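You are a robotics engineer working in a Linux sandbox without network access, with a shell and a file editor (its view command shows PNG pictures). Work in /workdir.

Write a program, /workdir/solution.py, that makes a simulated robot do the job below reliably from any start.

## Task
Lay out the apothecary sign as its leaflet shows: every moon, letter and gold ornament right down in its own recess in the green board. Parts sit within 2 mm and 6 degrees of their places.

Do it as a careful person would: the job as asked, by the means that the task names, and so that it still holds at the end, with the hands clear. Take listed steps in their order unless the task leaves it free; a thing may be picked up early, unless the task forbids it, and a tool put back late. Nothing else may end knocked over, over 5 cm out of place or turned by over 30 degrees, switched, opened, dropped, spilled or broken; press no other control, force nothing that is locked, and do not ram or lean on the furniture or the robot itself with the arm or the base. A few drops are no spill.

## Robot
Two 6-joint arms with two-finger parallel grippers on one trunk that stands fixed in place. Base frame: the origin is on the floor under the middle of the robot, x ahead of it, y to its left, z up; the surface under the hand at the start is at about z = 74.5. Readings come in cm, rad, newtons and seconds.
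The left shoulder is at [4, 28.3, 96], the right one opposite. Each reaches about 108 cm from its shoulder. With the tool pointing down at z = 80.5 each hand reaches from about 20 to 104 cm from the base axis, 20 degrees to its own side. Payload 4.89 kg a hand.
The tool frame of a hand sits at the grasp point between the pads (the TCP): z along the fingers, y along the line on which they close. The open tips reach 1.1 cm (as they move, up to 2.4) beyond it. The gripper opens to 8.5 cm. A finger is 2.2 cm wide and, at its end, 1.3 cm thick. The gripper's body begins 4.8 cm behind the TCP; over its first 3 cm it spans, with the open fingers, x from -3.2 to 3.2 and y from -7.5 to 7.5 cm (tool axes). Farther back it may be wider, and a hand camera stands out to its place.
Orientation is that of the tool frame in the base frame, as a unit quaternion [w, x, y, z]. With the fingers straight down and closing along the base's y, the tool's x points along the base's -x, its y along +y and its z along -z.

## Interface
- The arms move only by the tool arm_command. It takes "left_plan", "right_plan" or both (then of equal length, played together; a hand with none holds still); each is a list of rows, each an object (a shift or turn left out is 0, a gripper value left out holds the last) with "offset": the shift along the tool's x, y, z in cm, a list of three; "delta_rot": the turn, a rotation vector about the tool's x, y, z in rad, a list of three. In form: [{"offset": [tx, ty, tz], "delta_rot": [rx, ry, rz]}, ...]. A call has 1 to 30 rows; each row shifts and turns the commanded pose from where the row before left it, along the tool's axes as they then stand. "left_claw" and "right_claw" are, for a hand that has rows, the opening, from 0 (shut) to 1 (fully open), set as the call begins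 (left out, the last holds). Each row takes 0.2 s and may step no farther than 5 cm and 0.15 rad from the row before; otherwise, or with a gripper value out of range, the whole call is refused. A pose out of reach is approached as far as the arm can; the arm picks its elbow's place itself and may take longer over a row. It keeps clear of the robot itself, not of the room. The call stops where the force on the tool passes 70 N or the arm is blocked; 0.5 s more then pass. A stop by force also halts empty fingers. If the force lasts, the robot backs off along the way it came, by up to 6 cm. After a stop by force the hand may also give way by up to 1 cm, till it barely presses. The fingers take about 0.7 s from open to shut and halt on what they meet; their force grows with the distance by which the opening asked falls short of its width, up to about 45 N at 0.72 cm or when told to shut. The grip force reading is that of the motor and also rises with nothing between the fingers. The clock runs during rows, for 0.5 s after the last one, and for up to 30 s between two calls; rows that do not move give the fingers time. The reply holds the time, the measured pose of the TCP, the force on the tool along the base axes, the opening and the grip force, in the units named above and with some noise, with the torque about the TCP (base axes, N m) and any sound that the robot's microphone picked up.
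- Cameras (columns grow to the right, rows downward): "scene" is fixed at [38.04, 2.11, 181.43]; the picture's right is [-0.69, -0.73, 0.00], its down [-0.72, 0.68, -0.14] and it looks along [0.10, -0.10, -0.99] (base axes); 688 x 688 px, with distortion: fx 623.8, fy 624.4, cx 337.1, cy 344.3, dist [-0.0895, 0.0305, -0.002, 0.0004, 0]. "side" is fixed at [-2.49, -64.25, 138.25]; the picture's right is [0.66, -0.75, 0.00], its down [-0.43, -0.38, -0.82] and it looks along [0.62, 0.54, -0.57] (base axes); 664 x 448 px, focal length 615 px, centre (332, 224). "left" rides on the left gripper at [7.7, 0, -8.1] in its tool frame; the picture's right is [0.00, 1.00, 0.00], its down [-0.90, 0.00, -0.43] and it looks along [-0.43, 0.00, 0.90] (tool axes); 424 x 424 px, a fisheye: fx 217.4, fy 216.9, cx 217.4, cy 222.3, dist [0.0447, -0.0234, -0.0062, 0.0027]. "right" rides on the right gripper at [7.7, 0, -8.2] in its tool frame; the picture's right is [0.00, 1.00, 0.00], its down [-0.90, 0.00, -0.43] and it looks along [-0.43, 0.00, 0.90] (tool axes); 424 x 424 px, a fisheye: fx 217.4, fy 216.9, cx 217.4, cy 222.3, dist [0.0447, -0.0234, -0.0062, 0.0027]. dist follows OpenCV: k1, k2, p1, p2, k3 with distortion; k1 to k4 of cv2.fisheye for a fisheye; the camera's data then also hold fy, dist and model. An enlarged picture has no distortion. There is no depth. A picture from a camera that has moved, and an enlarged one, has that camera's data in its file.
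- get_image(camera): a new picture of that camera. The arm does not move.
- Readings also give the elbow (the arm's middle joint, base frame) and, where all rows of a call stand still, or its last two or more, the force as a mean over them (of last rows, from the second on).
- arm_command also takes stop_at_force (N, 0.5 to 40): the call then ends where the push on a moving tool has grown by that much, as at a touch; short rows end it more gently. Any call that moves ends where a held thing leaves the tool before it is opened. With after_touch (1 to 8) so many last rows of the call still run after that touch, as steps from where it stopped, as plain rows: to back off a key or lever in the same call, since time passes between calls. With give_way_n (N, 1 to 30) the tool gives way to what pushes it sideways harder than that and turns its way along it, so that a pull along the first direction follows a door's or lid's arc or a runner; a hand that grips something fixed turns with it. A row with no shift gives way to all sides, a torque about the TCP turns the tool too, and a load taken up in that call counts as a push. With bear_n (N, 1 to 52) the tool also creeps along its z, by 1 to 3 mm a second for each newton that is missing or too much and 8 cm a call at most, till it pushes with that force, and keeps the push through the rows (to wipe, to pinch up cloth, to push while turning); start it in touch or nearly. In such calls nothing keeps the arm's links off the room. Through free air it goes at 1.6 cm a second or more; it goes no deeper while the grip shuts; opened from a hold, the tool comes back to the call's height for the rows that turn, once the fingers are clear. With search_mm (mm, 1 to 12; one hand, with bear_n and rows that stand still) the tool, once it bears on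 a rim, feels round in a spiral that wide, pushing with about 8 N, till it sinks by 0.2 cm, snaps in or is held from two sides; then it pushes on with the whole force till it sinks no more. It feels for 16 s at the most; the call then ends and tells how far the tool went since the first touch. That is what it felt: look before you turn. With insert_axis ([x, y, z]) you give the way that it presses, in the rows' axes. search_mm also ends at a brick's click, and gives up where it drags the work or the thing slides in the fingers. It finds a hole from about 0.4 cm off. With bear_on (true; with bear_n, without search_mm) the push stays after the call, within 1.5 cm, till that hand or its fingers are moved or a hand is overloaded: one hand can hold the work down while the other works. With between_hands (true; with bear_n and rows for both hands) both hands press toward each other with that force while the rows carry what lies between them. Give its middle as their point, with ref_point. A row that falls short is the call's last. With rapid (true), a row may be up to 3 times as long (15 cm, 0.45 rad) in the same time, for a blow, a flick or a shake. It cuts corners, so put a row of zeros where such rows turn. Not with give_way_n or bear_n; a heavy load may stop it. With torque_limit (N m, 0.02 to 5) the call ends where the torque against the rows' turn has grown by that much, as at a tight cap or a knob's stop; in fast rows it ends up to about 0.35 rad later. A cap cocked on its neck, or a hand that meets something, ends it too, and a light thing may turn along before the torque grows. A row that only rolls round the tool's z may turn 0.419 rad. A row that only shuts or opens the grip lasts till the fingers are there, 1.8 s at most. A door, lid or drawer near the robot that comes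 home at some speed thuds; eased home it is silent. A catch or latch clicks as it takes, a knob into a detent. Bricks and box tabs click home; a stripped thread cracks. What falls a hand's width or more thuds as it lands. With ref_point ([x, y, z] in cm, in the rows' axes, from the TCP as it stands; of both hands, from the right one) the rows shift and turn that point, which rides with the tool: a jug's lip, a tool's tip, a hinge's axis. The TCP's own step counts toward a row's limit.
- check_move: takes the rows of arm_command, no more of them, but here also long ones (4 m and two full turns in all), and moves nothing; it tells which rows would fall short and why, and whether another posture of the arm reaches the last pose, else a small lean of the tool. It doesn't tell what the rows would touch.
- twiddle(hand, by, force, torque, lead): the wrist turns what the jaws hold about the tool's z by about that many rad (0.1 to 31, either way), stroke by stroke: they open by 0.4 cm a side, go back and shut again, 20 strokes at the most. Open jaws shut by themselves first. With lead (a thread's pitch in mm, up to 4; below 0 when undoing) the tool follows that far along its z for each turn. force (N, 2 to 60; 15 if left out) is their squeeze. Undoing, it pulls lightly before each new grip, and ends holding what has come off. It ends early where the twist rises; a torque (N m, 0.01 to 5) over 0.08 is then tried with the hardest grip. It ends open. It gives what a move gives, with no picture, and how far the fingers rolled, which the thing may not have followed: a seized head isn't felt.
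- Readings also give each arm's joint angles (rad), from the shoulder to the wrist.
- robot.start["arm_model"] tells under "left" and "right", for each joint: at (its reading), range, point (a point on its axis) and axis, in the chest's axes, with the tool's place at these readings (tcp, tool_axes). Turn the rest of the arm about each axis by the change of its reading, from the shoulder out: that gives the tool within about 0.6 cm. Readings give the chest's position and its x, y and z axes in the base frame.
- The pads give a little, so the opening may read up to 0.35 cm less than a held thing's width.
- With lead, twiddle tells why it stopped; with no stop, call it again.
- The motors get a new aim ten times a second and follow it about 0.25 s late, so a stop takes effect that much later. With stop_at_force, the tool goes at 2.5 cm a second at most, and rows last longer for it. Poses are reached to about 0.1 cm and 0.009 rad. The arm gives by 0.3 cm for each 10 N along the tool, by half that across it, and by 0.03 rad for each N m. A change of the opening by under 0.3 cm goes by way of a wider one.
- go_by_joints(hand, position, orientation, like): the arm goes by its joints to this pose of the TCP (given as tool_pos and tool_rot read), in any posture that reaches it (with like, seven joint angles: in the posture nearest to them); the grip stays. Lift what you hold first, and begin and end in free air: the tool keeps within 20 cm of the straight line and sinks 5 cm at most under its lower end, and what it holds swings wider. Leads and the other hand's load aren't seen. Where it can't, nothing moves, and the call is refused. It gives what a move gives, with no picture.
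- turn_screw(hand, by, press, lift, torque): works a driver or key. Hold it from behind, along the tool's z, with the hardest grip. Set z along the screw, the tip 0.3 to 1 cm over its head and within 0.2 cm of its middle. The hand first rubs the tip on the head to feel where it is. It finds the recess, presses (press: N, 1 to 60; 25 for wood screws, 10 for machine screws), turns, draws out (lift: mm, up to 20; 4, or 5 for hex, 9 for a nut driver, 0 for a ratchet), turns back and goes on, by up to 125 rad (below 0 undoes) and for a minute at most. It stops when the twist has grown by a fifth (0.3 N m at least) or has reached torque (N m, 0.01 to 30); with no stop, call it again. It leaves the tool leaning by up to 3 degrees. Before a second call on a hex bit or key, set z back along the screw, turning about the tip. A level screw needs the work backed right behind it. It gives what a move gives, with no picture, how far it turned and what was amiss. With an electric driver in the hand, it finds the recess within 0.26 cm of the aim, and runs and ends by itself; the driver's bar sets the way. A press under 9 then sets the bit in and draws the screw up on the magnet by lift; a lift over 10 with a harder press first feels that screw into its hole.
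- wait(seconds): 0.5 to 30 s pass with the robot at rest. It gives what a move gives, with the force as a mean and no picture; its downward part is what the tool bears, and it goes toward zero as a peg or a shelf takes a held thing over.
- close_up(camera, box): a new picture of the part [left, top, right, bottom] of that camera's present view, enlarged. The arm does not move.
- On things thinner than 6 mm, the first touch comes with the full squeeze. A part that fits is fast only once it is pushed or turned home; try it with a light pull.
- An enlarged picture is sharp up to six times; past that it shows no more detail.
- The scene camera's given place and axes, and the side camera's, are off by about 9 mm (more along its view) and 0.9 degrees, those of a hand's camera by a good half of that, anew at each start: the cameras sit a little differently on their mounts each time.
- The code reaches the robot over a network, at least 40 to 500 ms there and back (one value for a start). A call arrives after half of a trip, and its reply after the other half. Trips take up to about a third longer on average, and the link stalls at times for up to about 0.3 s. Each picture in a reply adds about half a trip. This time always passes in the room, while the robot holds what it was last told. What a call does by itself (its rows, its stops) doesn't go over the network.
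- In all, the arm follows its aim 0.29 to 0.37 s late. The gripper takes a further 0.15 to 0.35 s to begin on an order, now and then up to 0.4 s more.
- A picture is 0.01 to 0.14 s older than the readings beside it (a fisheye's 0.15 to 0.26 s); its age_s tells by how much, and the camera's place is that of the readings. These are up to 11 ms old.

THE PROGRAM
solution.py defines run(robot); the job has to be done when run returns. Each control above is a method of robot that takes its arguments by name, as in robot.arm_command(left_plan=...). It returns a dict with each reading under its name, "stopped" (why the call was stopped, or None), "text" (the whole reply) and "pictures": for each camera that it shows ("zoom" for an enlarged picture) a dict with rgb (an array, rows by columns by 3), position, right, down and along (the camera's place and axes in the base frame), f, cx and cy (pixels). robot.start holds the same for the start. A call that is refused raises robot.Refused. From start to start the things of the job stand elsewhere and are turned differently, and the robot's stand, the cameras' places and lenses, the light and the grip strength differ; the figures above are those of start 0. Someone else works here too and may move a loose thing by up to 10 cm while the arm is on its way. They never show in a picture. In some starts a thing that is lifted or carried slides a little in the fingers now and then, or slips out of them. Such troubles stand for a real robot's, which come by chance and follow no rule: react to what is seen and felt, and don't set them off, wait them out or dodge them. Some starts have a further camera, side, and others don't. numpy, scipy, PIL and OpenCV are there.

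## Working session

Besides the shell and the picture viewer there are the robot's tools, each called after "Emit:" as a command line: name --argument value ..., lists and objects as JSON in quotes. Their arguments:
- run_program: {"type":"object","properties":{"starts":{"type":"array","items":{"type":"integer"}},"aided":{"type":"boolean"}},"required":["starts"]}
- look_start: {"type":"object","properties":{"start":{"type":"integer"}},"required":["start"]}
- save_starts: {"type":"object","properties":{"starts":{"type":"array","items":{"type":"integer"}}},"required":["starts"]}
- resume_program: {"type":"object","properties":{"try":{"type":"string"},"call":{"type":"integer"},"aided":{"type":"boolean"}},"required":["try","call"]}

Start 0 reads:
time_s: 0.0
left_tool_pos: [63.63, 20.08, 98.79]
left_tool_rot: [0.0, 0.0, 1.0, 0.0]
left_ft_force: [0.0, -0.7, -0.9]
left_torque: [0.03, 0.02, 0.0]
left_gripper_width: 8.49
left_gripper_force: 0.0
left_joint angles: [0.145, 0.319, 0.0, 1.6, 1.92, 1.571, 0.145]
left_elbow: [19.35, 39.33, 136.24]
right_tool_pos: [60.82, -27.67, 105.91]
right_tool_rot: [0.0, 0.0, 1.0, 0.0]
right_ft_force: [0.1, 1.2, 0.2]
right_torque: [-0.02, -0.02, -0.02]
right_gripper_width: 8.5
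right_gripper_force: 0.1
right_joint angles: [0.017, 0.157, 0.0, 1.616, 1.773, 1.571, 0.017]
right_elbow: [12.61, -41.04, 137.83]
chest position: [-0.0, 0.0, 95.99]
chest axes: [[1.0, 0.0, 0.0], [0.0, 1.0, 0.0], [0.0, 0.0, 1.0]]
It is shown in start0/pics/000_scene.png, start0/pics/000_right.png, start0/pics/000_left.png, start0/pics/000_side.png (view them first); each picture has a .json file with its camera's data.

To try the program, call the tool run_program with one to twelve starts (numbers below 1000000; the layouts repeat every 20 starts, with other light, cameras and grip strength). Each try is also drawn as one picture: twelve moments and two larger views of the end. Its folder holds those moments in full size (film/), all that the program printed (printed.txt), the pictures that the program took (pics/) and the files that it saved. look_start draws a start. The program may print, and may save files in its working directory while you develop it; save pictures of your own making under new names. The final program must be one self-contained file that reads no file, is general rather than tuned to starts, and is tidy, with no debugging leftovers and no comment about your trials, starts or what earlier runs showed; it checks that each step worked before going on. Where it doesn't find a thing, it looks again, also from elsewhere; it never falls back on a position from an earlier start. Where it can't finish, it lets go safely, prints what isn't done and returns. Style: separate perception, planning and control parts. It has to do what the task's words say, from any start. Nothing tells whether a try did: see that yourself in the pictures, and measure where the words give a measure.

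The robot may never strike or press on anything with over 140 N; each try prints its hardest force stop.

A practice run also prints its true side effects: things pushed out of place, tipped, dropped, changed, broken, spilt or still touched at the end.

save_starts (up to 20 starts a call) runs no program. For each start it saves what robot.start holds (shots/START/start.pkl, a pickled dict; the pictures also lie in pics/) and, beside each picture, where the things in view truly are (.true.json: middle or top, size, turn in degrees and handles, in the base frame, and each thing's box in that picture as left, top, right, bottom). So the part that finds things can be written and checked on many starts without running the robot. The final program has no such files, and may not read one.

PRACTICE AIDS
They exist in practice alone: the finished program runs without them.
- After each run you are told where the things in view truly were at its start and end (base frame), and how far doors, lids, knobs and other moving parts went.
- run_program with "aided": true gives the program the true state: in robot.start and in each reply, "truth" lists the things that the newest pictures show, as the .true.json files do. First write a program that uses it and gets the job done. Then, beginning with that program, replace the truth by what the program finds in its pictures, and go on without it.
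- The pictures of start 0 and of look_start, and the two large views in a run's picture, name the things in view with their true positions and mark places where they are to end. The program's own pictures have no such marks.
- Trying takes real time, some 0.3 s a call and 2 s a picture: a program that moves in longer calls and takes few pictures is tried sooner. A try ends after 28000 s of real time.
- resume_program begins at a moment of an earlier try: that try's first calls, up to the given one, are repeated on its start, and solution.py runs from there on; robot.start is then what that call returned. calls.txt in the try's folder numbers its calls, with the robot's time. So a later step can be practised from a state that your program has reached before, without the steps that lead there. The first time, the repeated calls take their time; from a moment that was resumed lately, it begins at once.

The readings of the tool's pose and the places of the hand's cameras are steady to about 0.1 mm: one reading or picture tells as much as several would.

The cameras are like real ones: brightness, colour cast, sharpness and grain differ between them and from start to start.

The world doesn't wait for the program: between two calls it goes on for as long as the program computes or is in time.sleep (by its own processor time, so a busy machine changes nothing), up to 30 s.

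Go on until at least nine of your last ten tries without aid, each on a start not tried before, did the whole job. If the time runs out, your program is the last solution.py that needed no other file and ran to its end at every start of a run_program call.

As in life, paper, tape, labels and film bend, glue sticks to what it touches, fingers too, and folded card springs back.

```bash
cd /workdir; ls -laR . | head -50; for f in start0/pics/*.json; do echo $f; cat $f; echo; done; nproc; python3 -c "import cv2, scipy, numpy; print(cv2.__version__, scipy.__version__, numpy.__version__)"
```

```text
.:
total 16
drwxr-xr-x  4 agent agent 4096 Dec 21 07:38 .
drwxr-xr-x 22 root  root  4096 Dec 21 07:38 ..
drwxr-xr-x  2 agent agent 4096 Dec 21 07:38 pics
drwxr-xr-x  3 agent agent 4096 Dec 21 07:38 start0

./pics:
total 8
drwxr-xr-x 2 agent agent 4096 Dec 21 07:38 .
drwxr-xr-x 4 agent agent 4096 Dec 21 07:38 ..

./start0:
total 12
drwxr-xr-x 3 agent agent 4096 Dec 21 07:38 .
drwxr-xr-x 4 agent agent 4096 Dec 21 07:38 ..
drwxr-xr-x 2 agent agent 4096 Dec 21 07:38 pics

./start0/pics:
total 1600
drwxr-xr-x 2 agent agent   4096 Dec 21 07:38 .
drwxr-xr-x 3 agent agent   4096 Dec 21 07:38 ..
-rw-r--r-- 1 agent agent    268 Jan  1  1970 000_left.json
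-rw-r--r-- 1 agent agent 258507 Jan  1  1970 000_left.png
-rw-r--r-- 1 agent agent    273 Jan  1  1970 000_right.json
-rw-r--r-- 1 agent agent 260215 Jan  1  1970 000_right.png
-rw-r--r-- 1 agent agent    274 Jan  1  1970 000_scene.json
-rw-r--r-- 1 agent agent 666838 Jan  1  1970 000_scene.png
-rw-r--r-- 1 agent agent    195 Jan  1  1970 000_side.json
-rw-r--r-- 1 agent agent 418489 Jan  1  1970 000_side.png
start0/pics/000_left.json
{"position": [55.91, 19.99, 106.98], "right": [0.0004, 1.0, 0.0002], "down": [0.9019, -0.0004, 0.4317], "along": [0.4317, -0.0, -0.9019], "f": 217.4, "cx": 217.4, "cy": 222.3, "fy": 216.9, "dist": [0.0447, -0.0234, -0.0062, 0.0027], "model": "fisheye", "age_s": 0.187}
start0/pics/000_right.json
{"position": [53.09, -27.72, 114.06], "right": [0.0003, 1.0, -0.0001], "down": [0.9022, -0.0003, 0.4315], "along": [0.4315, -0.0001, -0.9022], "f": 217.4, "cx": 217.4, "cy": 222.3, "fy": 216.9, "dist": [0.0447, -0.0234, -0.0062, 0.0027], "model": "fisheye", "age_s": 0.256}
start0/pics/000_scene.json
{"position": [38.04, 2.11, 181.43], "right": [-0.6854, -0.7282, 0.0], "down": [-0.7206, 0.6783, -0.1435], "along": [0.1045, -0.0984, -0.9896], "f": 623.8, "cx": 337.1, "cy": 344.3, "fy": 624.4, "dist": [-0.0895, 0.0305, -0.002, 0.0004, 0], "model": "radial", "age_s": 0.036}
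start0/pics/000_side.json
{"position": [-2.49, -64.25, 138.25], "right": [0.6574, -0.7535, 0.0], "down": [-0.4302, -0.3753, -0.821], "along": [0.6186, 0.5397, -0.571], "f": 615.3, "cx": 332.0, "cy": 224.0, "age_s": 0.041}
2
4.12.0 1.16.1 2.3.5
```

View /workdir/start0/pics/000_scene.png

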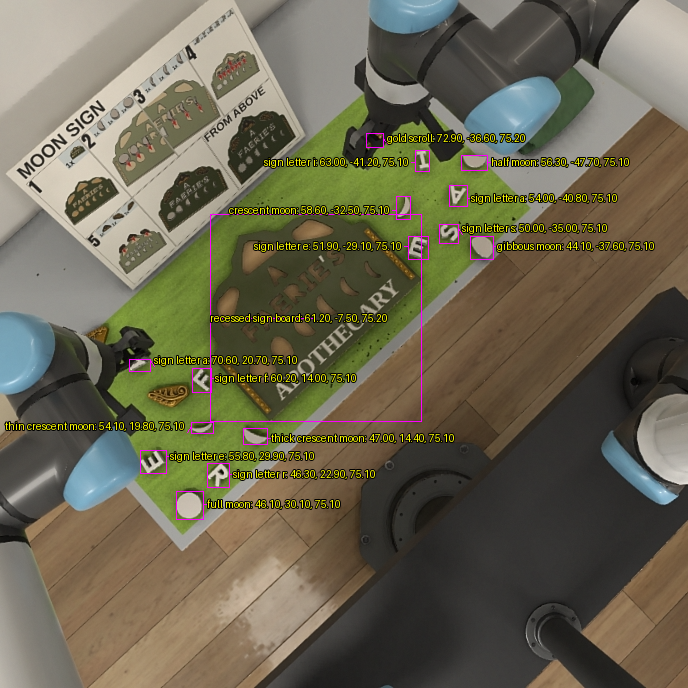

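View /workdir/start0/pics/000_right.png

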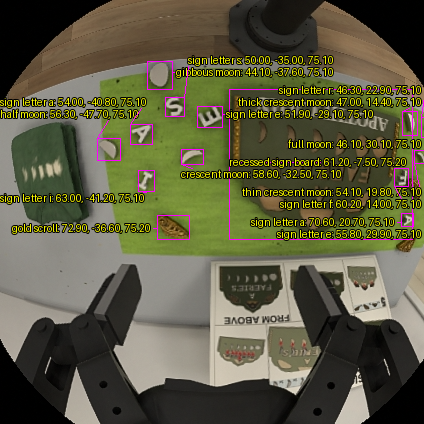

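View /workdir/start0/pics/000_left.png

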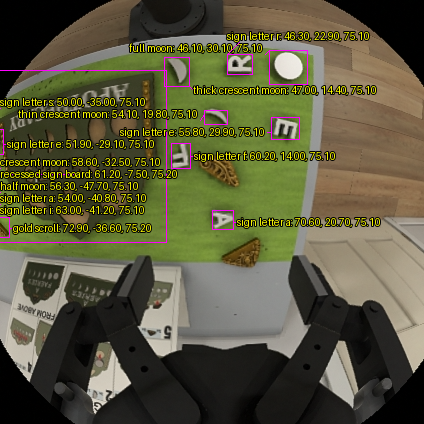

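View /workdir/start0/pics/000_side.png

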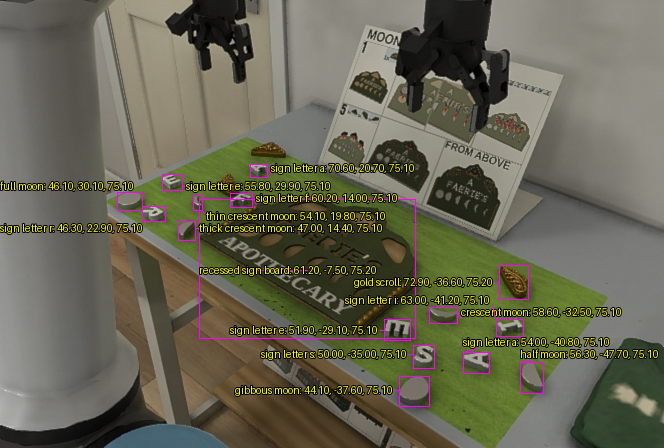

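Emit:
save_starts --starts '[0,1,2,3,4,5,6,7,8,9]'

```text
shots/0: start.pkl, pics/000_scene.true.json, pics/000_right.true.json, pics/000_left.true.json, pics/000_side.true.json
shots/1: start.pkl, pics/000_scene.true.json, pics/000_right.true.json, pics/000_left.true.json, pics/000_side.true.json
shots/2: start.pkl, pics/000_scene.true.json, pics/000_right.true.json, pics/000_left.true.json, pics/000_side.true.json
shots/3: start.pkl, pics/000_scene.true.json, pics/000_right.true.json, pics/000_left.true.json, pics/000_side.true.json
shots/4: start.pkl, pics/000_scene.true.json, pics/000_right.true.json, pics/000_left.true.json, pics/000_side.true.json
shots/5: start.pkl, pics/000_scene.true.json, pics/000_right.true.json, pics/000_left.true.json, pics/000_side.true.json
shots/6: start.pkl, pics/000_scene.true.json, pics/000_right.true.json, pics/000_left.true.json, pics/000_side.true.json
shots/7: start.pkl, pics/000_scene.true.json, pics/000_right.true.json, pics/000_left.true.json, pics/000_side.true.json
shots/8: start.pkl, pics/000_scene.true.json, pics/000_right.true.json, pics/000_left.true.json, pics/000_side.true.json
shots/9: start.pkl, pics/000_scene.true.json, pics/000_right.true.json, pics/000_left.true.json, pics/000_side.true.json
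```

```bash
cd /workdir; ls -R shots/0 shots/1; cat shots/0/pics/000_scene.true.json; echo; python3 -c "
import pickle
s=pickle.load(open('shots/0/start.pkl','rb'))
for k,v in s.items():
    if k=='pictures':
        for c,p in v.items(): print(c,{a:(b if a!='rgb' else b.shape) for a,b in p.items()})
    else: print(k,v)
"
```

```text
shots/0:
pics
start.pkl

shots/0/pics:
000_left.json
000_left.png
000_left.true.json
000_right.json
000_right.png
000_right.true.json
000_scene.json
000_scene.png
000_scene.true.json
000_side.json
000_side.png
000_side.true.json

shots/1:
pics
start.pkl

shots/1/pics:
000_left.json
000_left.png
000_left.true.json
000_right.json
000_right.png
000_right.true.json
000_scene.json
000_scene.png
000_scene.true.json
000_side.json
000_side.png
000_side.true.json
{"time_s": 0.0, "things": [{"name": "recessed sign board", "centre": [61.2, -7.5, 75.2], "size": [36.0, 28.0, 1.3], "yaw": -90.0, "tilt": 0, "foot_top_z": [74.5, 75.8], "box": [210, 214, 421, 421]}, {"name": "full moon", "centre": [46.1, 30.1, 75.1], "size": [4.4, 4.4, 1.3], "yaw": 55.0, "tilt": 0, "foot_top_z": [74.5, 75.8], "box": [176, 491, 203, 519]}, {"name": "gibbous moon", "centre": [44.1, -37.6, 75.1], "size": [3.3, 4.4, 1.3], "yaw": 88.0, "tilt": 0, "foot_top_z": [74.5, 75.8], "box": [470, 236, 493, 259]}, {"name": "half moon", "centre": [56.3, -47.7, 75.1], "size": [2.2, 4.4, 1.3], "yaw": -46.0, "tilt": 0, "foot_top_z": [74.5, 75.8], "box": [461, 155, 487, 170]}, {"name": "thick crescent moon", "centre": [47.0, 14.4, 75.1], "size": [1.9, 4.3, 1.3], "yaw": -65.0, "tilt": 0, "foot_top_z": [74.5, 75.8], "box": [243, 428, 267, 444]}, {"name": "crescent moon", "centre": [58.6, -32.5, 75.1], "size": [1.6, 4.1, 1.3], "yaw": 25.0, "tilt": 0, "foot_top_z": [74.5, 75.8], "box": [396, 196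, 410, 219]}, {"name": "thin crescent moon", "centre": [54.1, 19.8, 75.1], "size": [1.2, 3.7, 1.3], "yaw": -30.0, "tilt": 0, "foot_top_z": [74.5, 75.8], "box": [191, 422, 213, 433]}, {"name": "sign letter a", "centre": [70.6, 20.7, 75.1], "size": [3.0, 3.3, 1.3], "yaw": 7.0, "tilt": 0, "foot_top_z": [74.5, 75.8], "box": [129, 359, 150, 371]}, {"name": "sign letter f", "centre": [60.2, 14.0, 75.1], "size": [2.5, 3.3, 1.3], "yaw": -81.0, "tilt": 0, "foot_top_z": [74.5, 75.8], "box": [192, 368, 211, 392]}, {"name": "sign letter a", "centre": [54.0, -40.8, 75.1], "size": [3.0, 3.3, 1.3], "yaw": 32.0, "tilt": 0, "foot_top_z": [74.5, 75.8], "box": [449, 185, 467, 206]}, {"name": "sign letter e", "centre": [55.8, 29.9, 75.1], "size": [2.5, 3.3, 1.3], "yaw": -9.0, "tilt": 0, "foot_top_z": [74.5, 75.8], "box": [140, 450, 166, 473]}, {"name": "sign letter r", "centre": [46.3, 22.9, 75.1], "size": [2.6, 3.3, 1.3], "yaw": -178.0, "tilt": 0, "foot_top_z": [74.5, 75.8], "box": [207, 463, 229, 487]}, {"name": "sign letter i", "centre": [63.0, -41.2, 75.1], "size": [1.7, 3.3, 1.3], "yaw": 57.0, "tilt": 0, "foot_top_z": [74.5, 75.8], "box": [415, 150, 429, 171]}, {"name": "sign letter e", "centre": [51.9, -29.1, 75.1], "size": [2.5, 3.3, 1.3], "yaw": -154.0, "tilt": 0, "foot_top_z": [74.5, 75.8], "box": [408, 236, 428, 259]}, {"name": "sign letter s", "centre": [50.0, -35.0, 75.1], "size": [2.6, 3.3, 1.3], "yaw": -64.0, "tilt": 0, "foot_top_z": [74.5, 75.8], "box": [439, 224, 458, 243]}, {"name": "gold scroll", "centre": [72.9, -36.6, 75.2], "size": [6.2, 5.0, 1.5], "yaw": -162.0, "tilt": 0, "foot_top_z": [74.5, 76.0], "box": [366, 133, 383, 147]}]}
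stopped None
text time_s: 0.0
left_tool_pos: [63.63, 20.08, 98.79]
left_tool_rot: [0.0, 0.0, 1.0, 0.0]
left_ft_force: [0.0, -0.7, -0.9]
left_torque: [0.03, 0.02, 0.0]
left_gripper_width: 8.49
left_gripper_force: 0.0
left_joint angles: [0.145, 0.319, 0.0, 1.6, 1.92, 1.571, 0.145]
left_elbow: [19.35, 39.33, 136.24]
right_tool_pos: [60.82, -27.67, 105.91]
right_tool_rot: [0.0, 0.0, 1.0, 0.0]
right_ft_force: [0.1, 1.2, 0.2]
right_torque: [-0.02, -0.02, -0.02]
right_gripper_width: 8.5
right_gripper_force: 0.1
right_joint angles: [0.017, 0.157, 0.0, 1.616, 1.773, 1.571, 0.017]
right_elbow: [12.61, -41.04, 137.83]
chest position: [-0.0, 0.0, 95.99]
chest axes: [[1.0, 0.0, 0.0], [0.0, 1.0, 0.0], [0.0, 0.0, 1.0]]
time_s 0.0
left_tool_pos [63.63, 20.08, 98.79]
left_tool_rot [0.0, 0.0, 1.0, 0.0]
left_ft_force [0.0, -0.7, -0.9]
left_torque [0.03, 0.02, 0.0]
left_gripper_width 8.49
left_gripper_force 0.0
left_joint angles [0.145, 0.319, 0.0, 1.6, 1.92, 1.571, 0.145]
left_elbow [19.35, 39.33, 136.24]
right_tool_pos [60.82, -27.67, 105.91]
right_tool_rot [0.0, 0.0, 1.0, 0.0]
right_ft_force [0.1, 1.2, 0.2]
right_torque [-0.02, -0.02, -0.02]
right_gripper_width 8.5
right_gripper_force 0.1
right_joint angles [0.017, 0.157, 0.0, 1.616, 1.773, 1.571, 0.017]
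right_elbow [12.61, -41.04, 137.83]
chest position [-0.0, 0.0, 95.99]
chest axes [[1.0, 0.0, 0.0], [0.0, 1.0, 0.0], [0.0, 0.0, 1.0]]
scene {'position': array([ 38.04,   2.11, 181.43]), 'right': array([-0.6854, -0.7282,  0.    ]), 'down': array([-0.7206,  0.6783, -0.1435]), 'along': array([ 0.1045, -0.0984, -0.9896]), 'f': 623.8, 'cx': 337.1, 'cy': 344.3, 'fy': 624.4, 'dist': array([-0.0895,  0.0305, -0.002 ,  0.0004,  0.    ]), 'model': 'radial', 'age_s': 0.036, 'rgb': (688, 688, 3)}
right {'position': array([ 53.09, -27.72, 114.06]), 'right': array([ 3.e-04,  1.e+00, -1.e-04]), 'down': array([ 9.022e-01, -3.000e-04,  4.315e-01]), 'along': array([ 4.315e-01, -1.000e-04, -9.022e-01]), 'f': 217.4, 'cx': 217.4, 'cy': 222.3, 'fy': 216.9, 'dist': array([ 0.0447, -0.0234, -0.0062,  0.0027]), 'model': 'fisheye', 'age_s': 0.256, 'rgb': (424, 424, 3)}
left {'position': array([ 55.91,  19.99, 106.98]), 'right': array([4.e-04, 1.e+00, 2.e-04]), 'down': array([ 9.019e-01, -4.000e-04,  4.317e-01]), 'along': array([ 0.4317, -0.    , -0.9019]), 'f': 217.4, 'cx': 217.4, 'cy': 222.3, 'fy': 216.9, 'dist': array([ 0.0447, -0.0234, -0.0062,  0.0027]), 'model': 'fisheye', 'age_s': 0.187, 'rgb': (424, 424, 3)}
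side {'position': array([ -2.49, -64.25, 138.25]), 'right': array([ 0.6574, -0.7535,  0.    ]), 'down': array([-0.4302, -0.3753, -0.821 ]), 'along': array([ 0.6186,  0.5397, -0.571 ]), 'f': 615.3, 'cx': 332.0, 'cy': 224.0, 'age_s': 0.041, 'rgb': (448, 664, 3)}
arm_model {'left': {'at': [0.14469, 0.31922, 0.0, 1.60012, 1.91986, 1.57097, 0.14451], 'range': [[-2.96706, 2.96706], [-1.65806, 1.95477], [0.0, 0.0], [0.03491, 2.86234], [-1.15192, 4.76475], [-2.96706, 2.96706], [-3.05433, 3.05433]], 'point': [[6.0, 42.0, 0.0], [4.01, 28.34, 0.0], [4.01, 28.34, 0.0], [19.09, 39.38, 40.35], [55.55, 34.07, 26.97], [53.72, 21.5, 26.97], [63.62, 20.06, 16.97]], 'axis': [[0.0, 0.0, -1.0], [0.1442, 0.9895, 0.0], [0.0, 0.0, 0.0], [0.1442, 0.9895, 0.0], [-0.1442, -0.9895, 0.0], [0.9895, -0.1442, 0.0006], [-0.0006, -0.0002, 1.0]], 'slides': [False, False, False, False, False, False, False], 'tcp': [63.63, 20.07, 2.77], 'tool_axes': [[-1.0, 0.0003, -0.0006], [0.0003, 1.0, 0.0002], [0.0006, 0.0002, -1.0]]}, 'right': {'at': [0.01693, 0.15708, 0.0, 1.61548, 1.77256, 1.5708, 0.01676], 'range': [[-2.96706, 2.96706], [-1.65806, 1.95477], [0.0, 0.0], [0.03491, 2.86234], [-1.15192, 4.76475], [-2.96706, 2.96706], [-3.05433, 3.05433]], 'point': [[6.0, -42.0, 0.0], [5.77, -28.2, 0.0], [5.77, -28.2, 0.0], [12.64, -41.19, 41.98], [51.04, -40.54, 34.12], [50.82, -27.84, 34.12], [60.82, -27.67, 24.12]], 'axis': [[0.0, 0.0, 1.0], [-0.0168, 0.9999, 0.0], [0.0, 0.0, 0.0], [-0.0168, 0.9999, 0.0], [0.0168, -0.9999, 0.0], [-0.9999, -0.0168, -0.0001], [0.0001, 0.0, -1.0]], 'slides': [False, False, False, False, False, False, False], 'tcp': [60.82, -27.67, 9.92], 'tool_axes': [[-1.0, 0.0, -0.0001], [0.0, 1.0, 0.0], [0.0001, 0.0, -1.0]]}}
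```

View /workdir/shots/0/pics/000_scene.png

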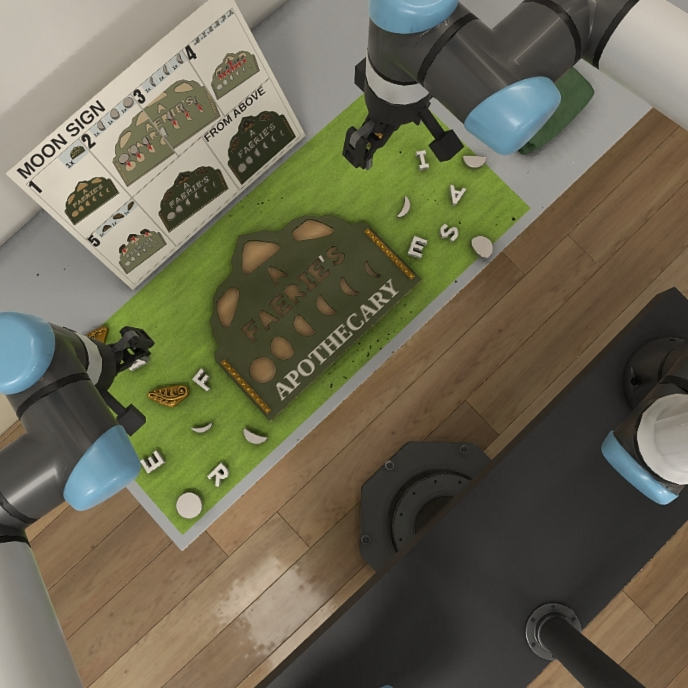

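```bash
cd /workdir; python3 -c "
from PIL import Image
import json,pickle
W=Image.new('RGB',(688*3,688*2))
for i in range(6):
    W.paste(Image.open(f'shots/{i+1}/pics/000_scene.png').resize((688,688)),(688*(i%3),688*(i//3)))
W.save('pics/m1.png')
for i in range(10):
    s=pickle.load(open(f'shots/{i}/start.pkl','rb'))
    print(i,s['left_tool_pos'],s['right_tool_pos'],s['chest position'],{c:(p['rgb'].shape,p['f'],p.get('model')) for c,p in s['pictures'].items()}, s['pictures']['scene']['position'])
    T={}
    for c in s['pictures']:
        for t in json.load(open(f'shots/{i}/pics/000_{c}.true.json'))['things']:
            T[(t['name'],tuple(t['centre']))]=t
    for k,t in T.items():
        if i<3 or 'board' in t['name'] or 'gold' in t['name']: print('   ',t['name'],t['centre'],t['size'],t['yaw'],t['tilt'],t['foot_top_z'])
"
```

```text
0 [63.63, 20.08, 98.79] [60.82, -27.67, 105.91] [-0.0, 0.0, 95.99] {'scene': ((688, 688, 3), 623.8, 'radial'), 'right': ((424, 424, 3), 217.4, 'fisheye'), 'left': ((424, 424, 3), 217.4, 'fisheye'), 'side': ((448, 664, 3), 615.3, None)} [ 38.04   2.11 181.43]
    recessed sign board [61.2, -7.5, 75.2] [36.0, 28.0, 1.3] -90.0 0 [74.5, 75.8]
    full moon [46.1, 30.1, 75.1] [4.4, 4.4, 1.3] 55.0 0 [74.5, 75.8]
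    gibbous moon [44.1, -37.6, 75.1] [3.3, 4.4, 1.3] 88.0 0 [74.5, 75.8]
    half moon [56.3, -47.7, 75.1] [2.2, 4.4, 1.3] -46.0 0 [74.5, 75.8]
    thick crescent moon [47.0, 14.4, 75.1] [1.9, 4.3, 1.3] -65.0 0 [74.5, 75.8]
    crescent moon [58.6, -32.5, 75.1] [1.6, 4.1, 1.3] 25.0 0 [74.5, 75.8]
    thin crescent moon [54.1, 19.8, 75.1] [1.2, 3.7, 1.3] -30.0 0 [74.5, 75.8]
    sign letter a [70.6, 20.7, 75.1] [3.0, 3.3, 1.3] 7.0 0 [74.5, 75.8]
    sign letter f [60.2, 14.0, 75.1] [2.5, 3.3, 1.3] -81.0 0 [74.5, 75.8]
    sign letter a [54.0, -40.8, 75.1] [3.0, 3.3, 1.3] 32.0 0 [74.5, 75.8]
    sign letter e [55.8, 29.9, 75.1] [2.5, 3.3, 1.3] -9.0 0 [74.5, 75.8]
    sign letter r [46.3, 22.9, 75.1] [2.6, 3.3, 1.3] -178.0 0 [74.5, 75.8]
    sign letter i [63.0, -41.2, 75.1] [1.7, 3.3, 1.3] 57.0 0 [74.5, 75.8]
    sign letter e [51.9, -29.1, 75.1] [2.5, 3.3, 1.3] -154.0 0 [74.5, 75.8]
    sign letter s [50.0, -35.0, 75.1] [2.6, 3.3, 1.3] -64.0 0 [74.5, 75.8]
    gold scroll [72.9, -36.6, 75.2] [6.2, 5.0, 1.5] -162.0 0 [74.5, 76.0]
1 [67.97, 27.0, 98.57] [56.28, -18.89, 100.86] [-0.01, -0.01, 96.0] {'scene': ((688, 688, 3), 621.9, 'radial'), 'right': ((424, 424, 3), 217.4, 'fisheye'), 'left': ((424, 424, 3), 217.4, 'fisheye'), 'side': ((448, 664, 3), 528.7, None)} [ 32.87  12.39 181.79]
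    recessed sign board [64.9, -2.5, 75.2] [36.0, 28.0, 1.3] -91.0 0 [74.5, 75.8]
    full moon [53.6, 37.3, 75.1] [4.4, 4.4, 1.3] 127.0 0 [74.5, 75.8]
    gibbous moon [50.9, -26.3, 75.1] [3.3, 4.4, 1.3] -178.0 0 [74.5, 75.8]
    half moon [51.2, -34.4, 75.1] [2.2, 4.4, 1.3] -109.0 0 [74.5, 75.8]
    thick crescent moon [47.6, 22.2, 75.1] [1.9, 4.3, 1.3] 58.0 0 [74.5, 75.8]
    crescent moon [46.9, -18.4, 75.1] [1.6, 4.1, 1.3] 34.0 0 [74.5, 75.8]
    thin crescent moon [60.4, 33.0, 75.1] [1.2, 3.7, 1.3] 34.0 0 [74.5, 75.8]
    sign letter a [74.4, 36.6, 75.1] [3.0, 3.3, 1.3] -61.0 0 [74.5, 75.8]
    sign letter f [57.7, 24.6, 75.1] [2.5, 3.3, 1.3] -80.0 0 [74.5, 75.8]
    sign letter a [50.8, -44.0, 75.1] [3.0, 3.3, 1.3] 162.0 0 [74.5, 75.8]
    sign letter e [71.1, 30.5, 75.1] [2.5, 3.3, 1.3] -127.0 0 [74.5, 75.8]
    sign letter r [46.7, 32.6, 75.1] [2.6, 3.3, 1.3] 163.0 0 [74.5, 75.8]
    sign letter i [60.6, -38.5, 75.1] [1.7, 3.3, 1.3] 37.0 0 [74.5, 75.8]
    sign letter e [60.4, -30.6, 75.1] [2.5, 3.3, 1.3] 98.0 0 [74.5, 75.8]
    sign letter s [45.8, -10.3, 75.1] [2.6, 3.3, 1.3] -162.0 0 [74.5, 75.8]
    gold scroll [70.1, -28.0, 75.2] [6.2, 5.0, 1.5] 85.0 0 [74.5, 76.0]
2 [59.8, 17.2, 106.49] [55.62, -20.89, 105.11] [-0.02, -0.0, 96.0] {'scene': ((688, 688, 3), 557.1, 'radial'), 'right': ((424, 424, 3), 217.4, 'fisheye'), 'left': ((424, 424, 3), 217.4, 'fisheye'), 'side': ((448, 664, 3), 615.4, None)} [ 78.82 -14.66 181.83]
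    recessed sign board [67.1, -7.6, 75.2] [36.0, 28.0, 1.3] -91.0 0 [74.5, 75.8]
    full moon [51.3, 32.8, 75.1] [4.4, 4.4, 1.3] -114.0 0 [74.5, 75.8]
    gibbous moon [51.1, -38.9, 75.1] [3.3, 4.4, 1.3] -115.0 0 [74.5, 75.8]
    half moon [59.7, -41.3, 75.1] [2.2, 4.4, 1.3] 151.0 0 [74.5, 75.8]
    thick crescent moon [53.9, 16.4, 75.1] [1.9, 4.3, 1.3] -160.0 0 [74.5, 75.8]
    crescent moon [64.5, -30.2, 75.1] [1.6, 4.1, 1.3] 116.0 0 [74.5, 75.8]
    thin crescent moon [59.1, 16.7, 75.1] [1.2, 3.7, 1.3] -81.0 0 [74.5, 75.8]
    sign letter a [76.4, 31.1, 75.1] [3.0, 3.3, 1.3] 141.0 0 [74.5, 75.8]
    sign letter f [71.1, 13.9, 75.1] [2.5, 3.3, 1.3] -105.0 0 [74.5, 75.8]
    sign letter a [58.6, -49.1, 75.1] [3.0, 3.3, 1.3] 53.0 0 [74.5, 75.8]
    sign letter e [58.0, 30.5, 75.1] [2.5, 3.3, 1.3] -41.0 0 [74.5, 75.8]
    sign letter r [50.7, 22.7, 75.1] [2.6, 3.3, 1.3] 4.0 0 [74.5, 75.8]
    sign letter i [69.4, -49.4, 75.1] [1.7, 3.3, 1.3] -57.0 0 [74.5, 75.8]
    sign letter e [57.0, -35.4, 75.1] [2.5, 3.3, 1.3] 14.0 0 [74.5, 75.8]
    sign letter s [48.5, -18.9, 75.1] [2.6, 3.3, 1.3] -124.0 0 [74.5, 75.8]
    gold scroll [78.2, -33.7, 75.2] [6.2, 5.0, 1.5] -99.0 0 [74.5, 76.0]
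3 [58.04, 32.19, 107.3] [53.22, -17.55, 103.01] [0.0, 0.0, 96.0] {'scene': ((688, 688, 3), 578.4, 'radial'), 'right': ((424, 424, 3), 217.4, 'fisheye'), 'left': ((424, 424, 3), 217.4, 'fisheye'), 'side': ((448, 664, 3), 615.4, None)} [ 74.68 -10.96 181.24]
    recessed sign board [56.2, -2.5, 75.2] [36.0, 28.0, 1.3] -90.0 0 [74.5, 75.8]
    gold scroll [62.8, -32.0, 75.2] [6.2, 5.0, 1.5] 90.0 0 [74.5, 76.0]
4 [68.42, 38.31, 101.8] [64.36, -11.73, 100.08] [0.01, -0.01, 95.98] {'scene': ((688, 688, 3), 709.7, 'radial'), 'right': ((424, 424, 3), 217.4, 'fisheye'), 'left': ((424, 424, 3), 217.4, 'fisheye'), 'side': ((448, 664, 3), 609.6, None)} [ 22.13  30.19 177.29]
    recessed sign board [56.2, 2.5, 75.2] [36.0, 28.0, 1.3] -90.0 0 [74.5, 75.8]
    gold scroll [58.2, -24.6, 75.2] [6.2, 5.0, 1.5] -105.0 0 [74.5, 76.0]
5 [66.26, 27.16, 107.36] [59.59, -27.74, 103.52] [-0.01, 0.01, 96.0] {'scene': ((688, 688, 3), 617.0, 'radial'), 'right': ((424, 424, 3), 217.4, 'fisheye'), 'left': ((424, 424, 3), 217.4, 'fisheye'), 'side': ((448, 664, 3), 615.4, None)} [ 29.17   1.29 177.57]
    recessed sign board [66.6, -2.5, 75.2] [36.0, 28.0, 1.3] -90.0 0 [74.5, 75.8]
    gold scroll [74.1, -31.9, 75.2] [6.2, 5.0, 1.5] -7.0 0 [74.5, 76.0]
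6 [56.17, 42.13, 104.99] [55.21, -9.62, 108.89] [-0.0, -0.0, 96.01] {'scene': ((688, 688, 3), 621.5, 'radial'), 'right': ((424, 424, 3), 217.4, 'fisheye'), 'left': ((424, 424, 3), 217.4, 'fisheye'), 'side': ((448, 664, 3), 567.3, None)} [ 24.91  17.37 180.3 ]
    recessed sign board [50.3, 4.9, 75.2] [36.0, 28.0, 1.3] -91.0 0 [74.5, 75.8]
    gold scroll [62.6, -22.1, 75.2] [6.2, 5.0, 1.5] 173.0 0 [74.5, 76.0]
7 [61.07, 20.58, 105.06] [67.96, -31.46, 98.64] [-0.01, 0.0, 96.01] {'scene': ((688, 688, 3), 681.3, 'radial'), 'right': ((424, 424, 3), 217.4, 'fisheye'), 'left': ((424, 424, 3), 217.4, 'fisheye'), 'side': ((448, 664, 3), 589.0, None)} [ 32.86  -6.61 183.25]
    recessed sign board [57.1, -11.8, 75.2] [36.0, 28.0, 1.3] 1.0 0 [74.5, 75.8]
    gold scroll [60.8, -32.8, 75.2] [6.2, 5.0, 1.5] 103.0 0 [74.5, 76.0]
8 [67.14, 41.12, 99.82] [65.14, -15.47, 103.51] [0.01, 0.01, 96.0] {'scene': ((688, 688, 3), 588.0, 'radial'), 'right': ((424, 424, 3), 217.4, 'fisheye'), 'left': ((424, 424, 3), 217.4, 'fisheye'), 'side': ((448, 664, 3), 615.4, None)} [ 20.68 -14.2  182.62]
    recessed sign board [53.7, 1.5, 75.2] [36.0, 28.0, 1.3] -90.0 0 [74.5, 75.8]
    gold scroll [60.2, -22.6, 75.2] [6.2, 5.0, 1.5] 162.0 0 [74.5, 76.0]
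9 [55.81, 27.94, 103.1] [58.46, -20.09, 98.36] [-0.0, -0.03, 96.01] {'scene': ((688, 688, 3), 561.4, 'radial'), 'right': ((424, 424, 3), 217.4, 'fisheye'), 'left': ((424, 424, 3), 217.4, 'fisheye'), 'side': ((448, 664, 3), 615.4, None)} [ 87.87 -12.81 183.58]
    recessed sign board [69.0, 2.7, 75.2] [36.0, 28.0, 1.3] -90.0 0 [74.5, 75.8]
    gold scroll [79.7, -22.1, 75.2] [6.2, 5.0, 1.5] -66.0 0 [74.5, 76.0]
```

View /workdir/pics/m1.png

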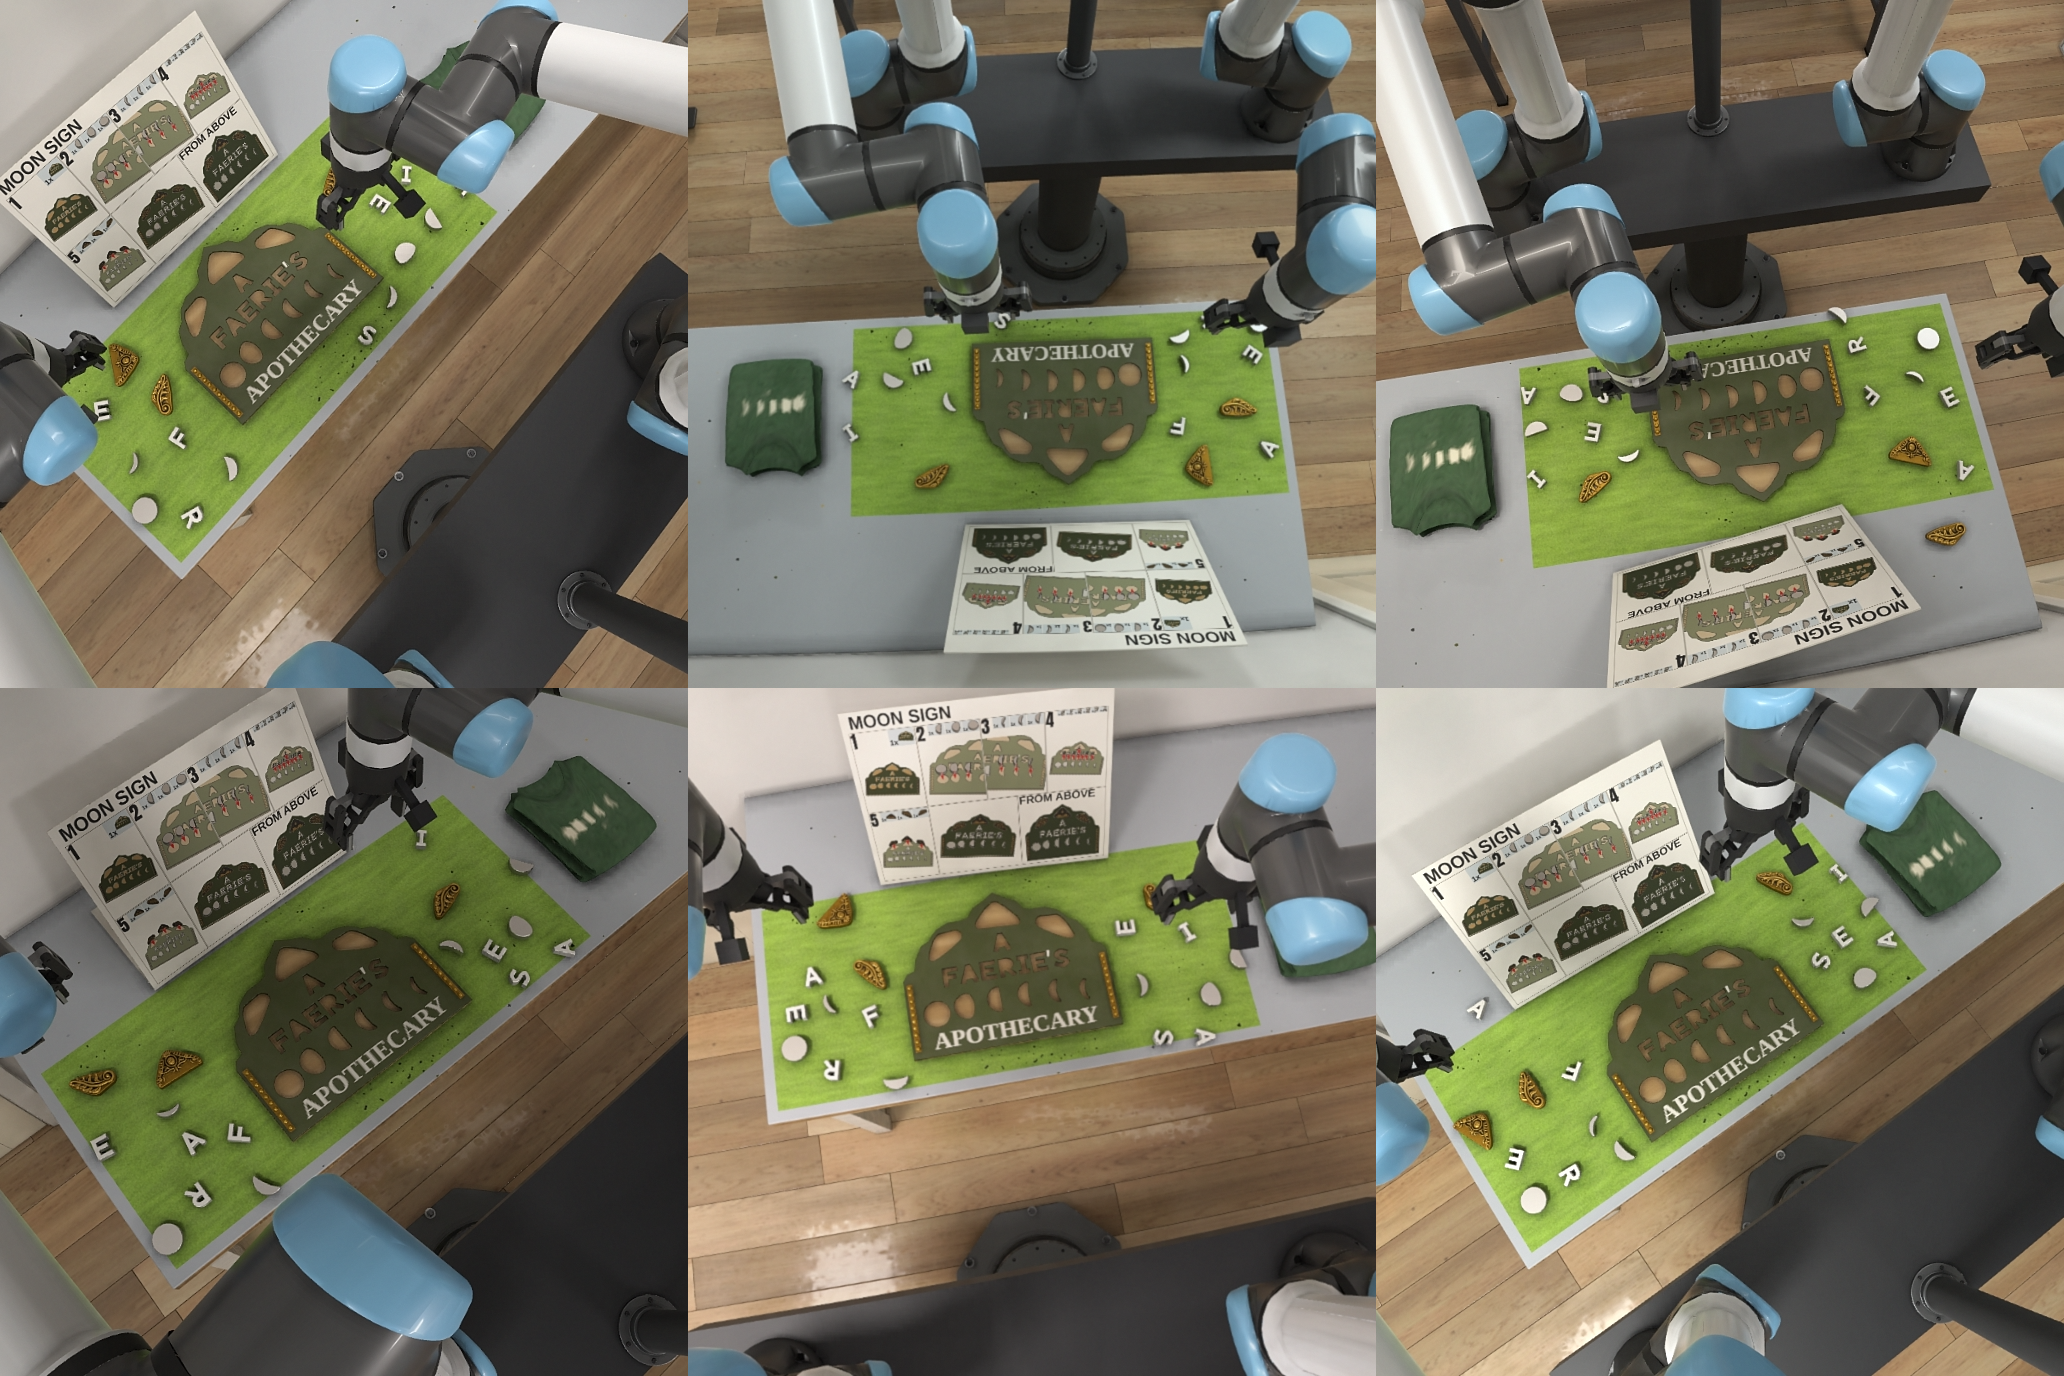

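```bash
cd /workdir; python3 -c "
from PIL import Image
W=Image.new('RGB',(688*3,688+448))
for i in range(3):
    W.paste(Image.open(f'shots/{i+7}/pics/000_scene.png').resize((688,688)),(688*(i%3),0))
    W.paste(Image.open(f'shots/{i+7}/pics/000_side.png'),(688*(i%3),688))
W.save('pics/m2.png')
"
```

```text
(no output)
```

View /workdir/pics/m2.png

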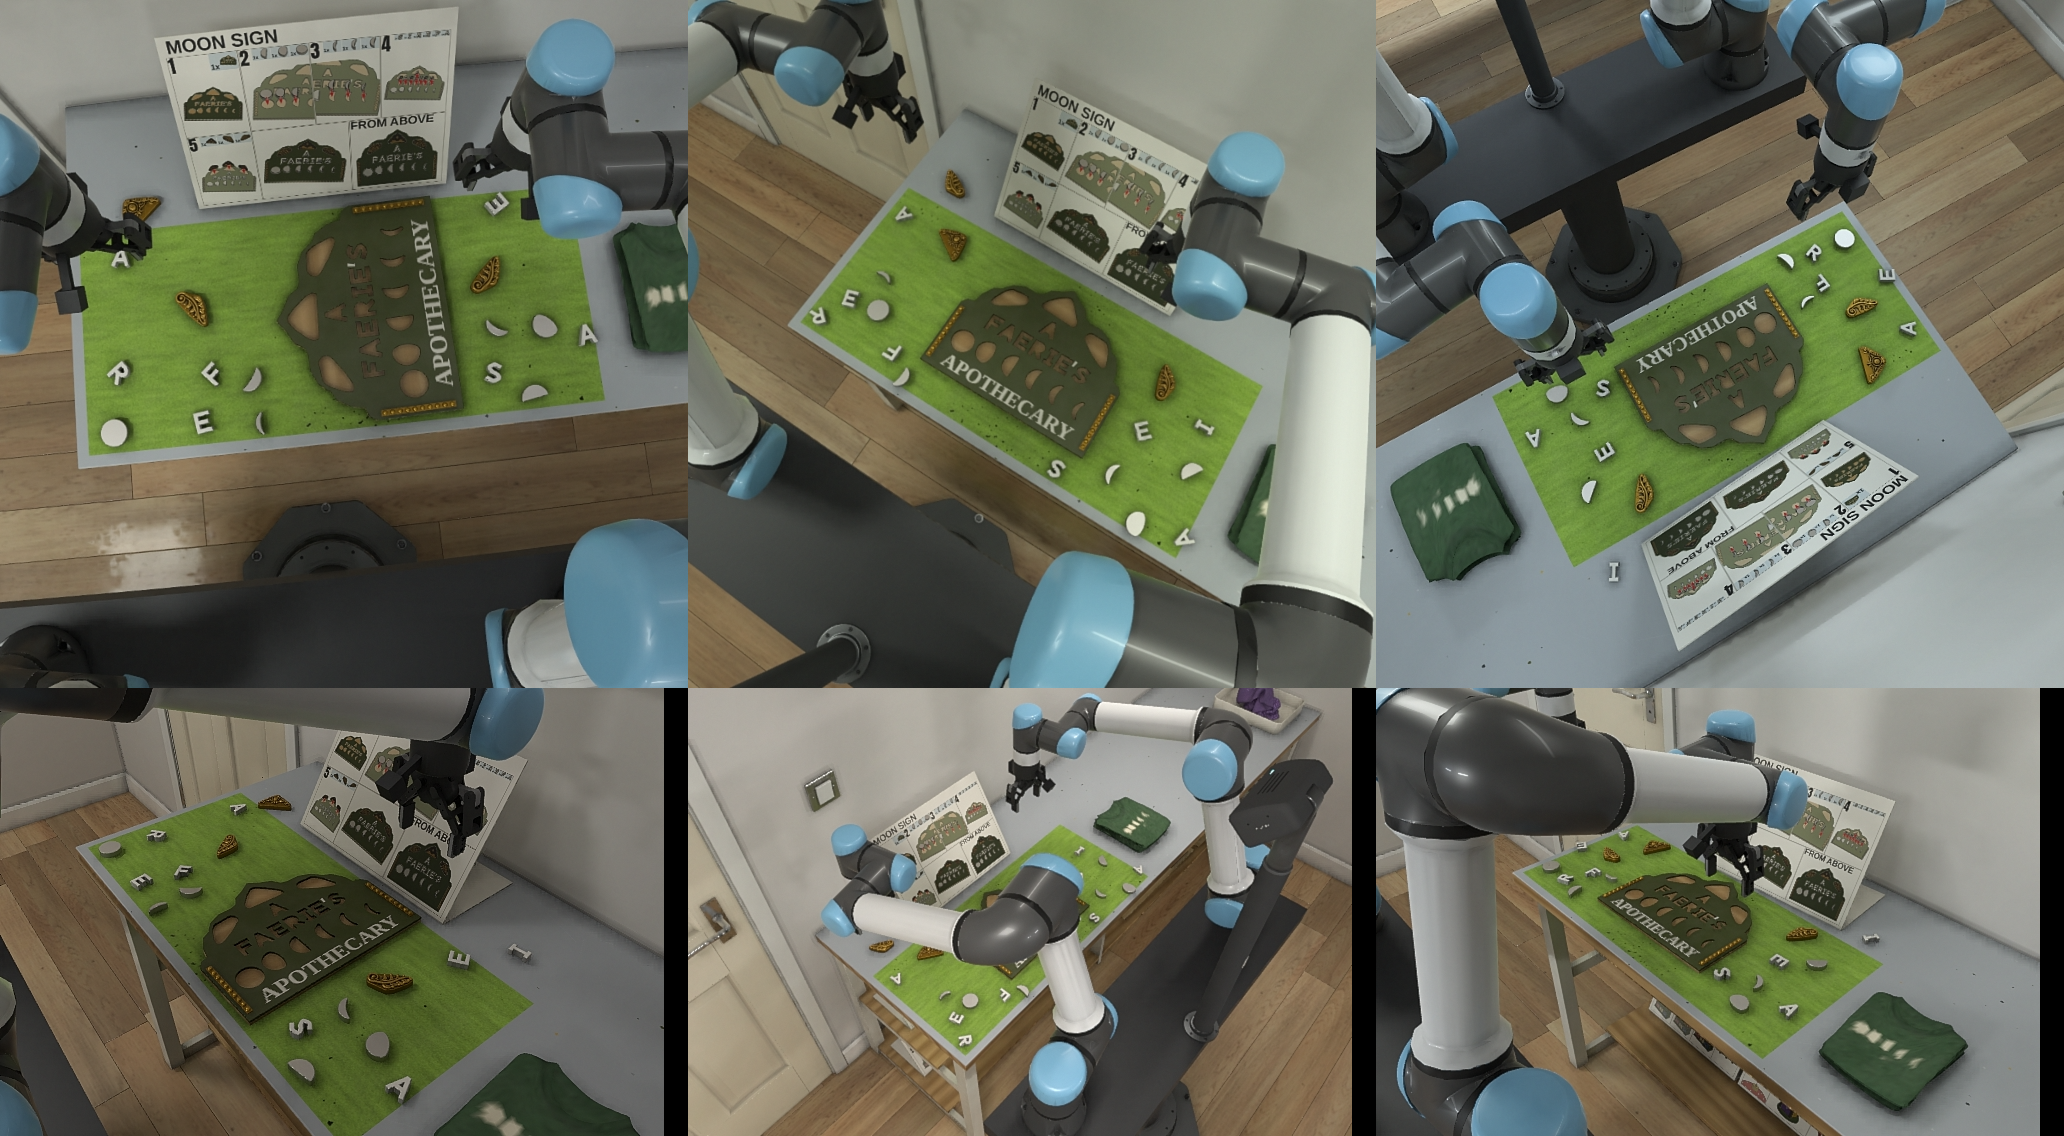

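Emit:
save_starts --starts '[10,11,12,13,14,15,16,17,18,19]'

```text
shots/10: start.pkl, pics/000_scene.true.json, pics/000_right.true.json, pics/000_left.true.json, pics/000_side.true.json
shots/11: start.pkl, pics/000_scene.true.json, pics/000_right.true.json, pics/000_left.true.json, pics/000_side.true.json
shots/12: start.pkl, pics/000_scene.true.json, pics/000_right.true.json, pics/000_left.true.json, pics/000_side.true.json
shots/13: start.pkl, pics/000_scene.true.json, pics/000_right.true.json, pics/000_left.true.json, pics/000_side.true.json
shots/14: start.pkl, pics/000_scene.true.json, pics/000_right.true.json, pics/000_left.true.json, pics/000_side.true.json
shots/15: start.pkl, pics/000_scene.true.json, pics/000_right.true.json, pics/000_left.true.json, pics/000_side.true.json
shots/16: start.pkl, pics/000_scene.true.json, pics/000_right.true.json, pics/000_left.true.json, pics/000_side.true.json
shots/17: start.pkl, pics/000_scene.true.json, pics/000_right.true.json, pics/000_left.true.json, pics/000_side.true.json
shots/18: start.pkl, pics/000_scene.true.json, pics/000_right.true.json, pics/000_left.true.json, pics/000_side.true.json
shots/19: start.pkl, pics/000_scene.true.json, pics/000_right.true.json, pics/000_left.true.json, pics/000_side.true.json
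```

```bash
cd /workdir; cat > solution.py <<'EOF'
import numpy as np, pickle
def run(robot):
    print([ (t['name'],t['centre']) for t in robot.start.get('truth',[])] if isinstance(robot.start.get('truth'),list) else robot.start.get('truth'))
    out={}
    r=robot.close_up(camera='scene',box=[140,0,460,240]); out['leaf']=r; print(r['text'])
    r=robot.arm_command(left_plan=[{'offset':[3,3,0]}]*4,right_plan=[{'offset':[3,-3,0]}]*4); print(r['text']); print(r['pictures'].keys()); out['m']=r
    r=robot.close_up(camera='scene',box=[190,200,430,440]); out['board']=r
    r=robot.close_up(camera='left',box=[100,100,300,300]); out['l']=r; print(r['text'])
    print({k:v for k,v in r['pictures']['zoom'].items() if k!='rgb'}, r['pictures']['zoom']['rgb'].shape)
    r=robot.close_up(camera='left',box=[180,190,250,260]); out['l2']=r; print(r['text'])
    print({k:v for k,v in r['pictures']['zoom'].items() if k!='rgb'}, r['pictures']['zoom']['rgb'].shape)
    r=robot.close_up(camera='left',box=[100,100,300,200]); out['l3']=r; print(r['text'])
    print({k:v for k,v in r['pictures']['zoom'].items() if k!='rgb'}, r['pictures']['zoom']['rgb'].shape)
    r=robot.get_image(camera='left'); print(r['text'])
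    print({k:v for k,v in r['pictures']['left'].items() if k!='rgb'})
    r=robot.wait(seconds=0.5); print(r['text']); print(r.keys())
    r=robot.check_move(left_plan=[{'offset':[-60,0,0]}]); print(r)
    r=robot.check_move(left_plan=[{'offset':[-10,0,0]}]); print(r)
    print(dir(robot))
    pickle.dump(out,open('out.pkl','wb'))
EOF
cp -r shots/0 /tmp/s0
```

```text
(no output)
```

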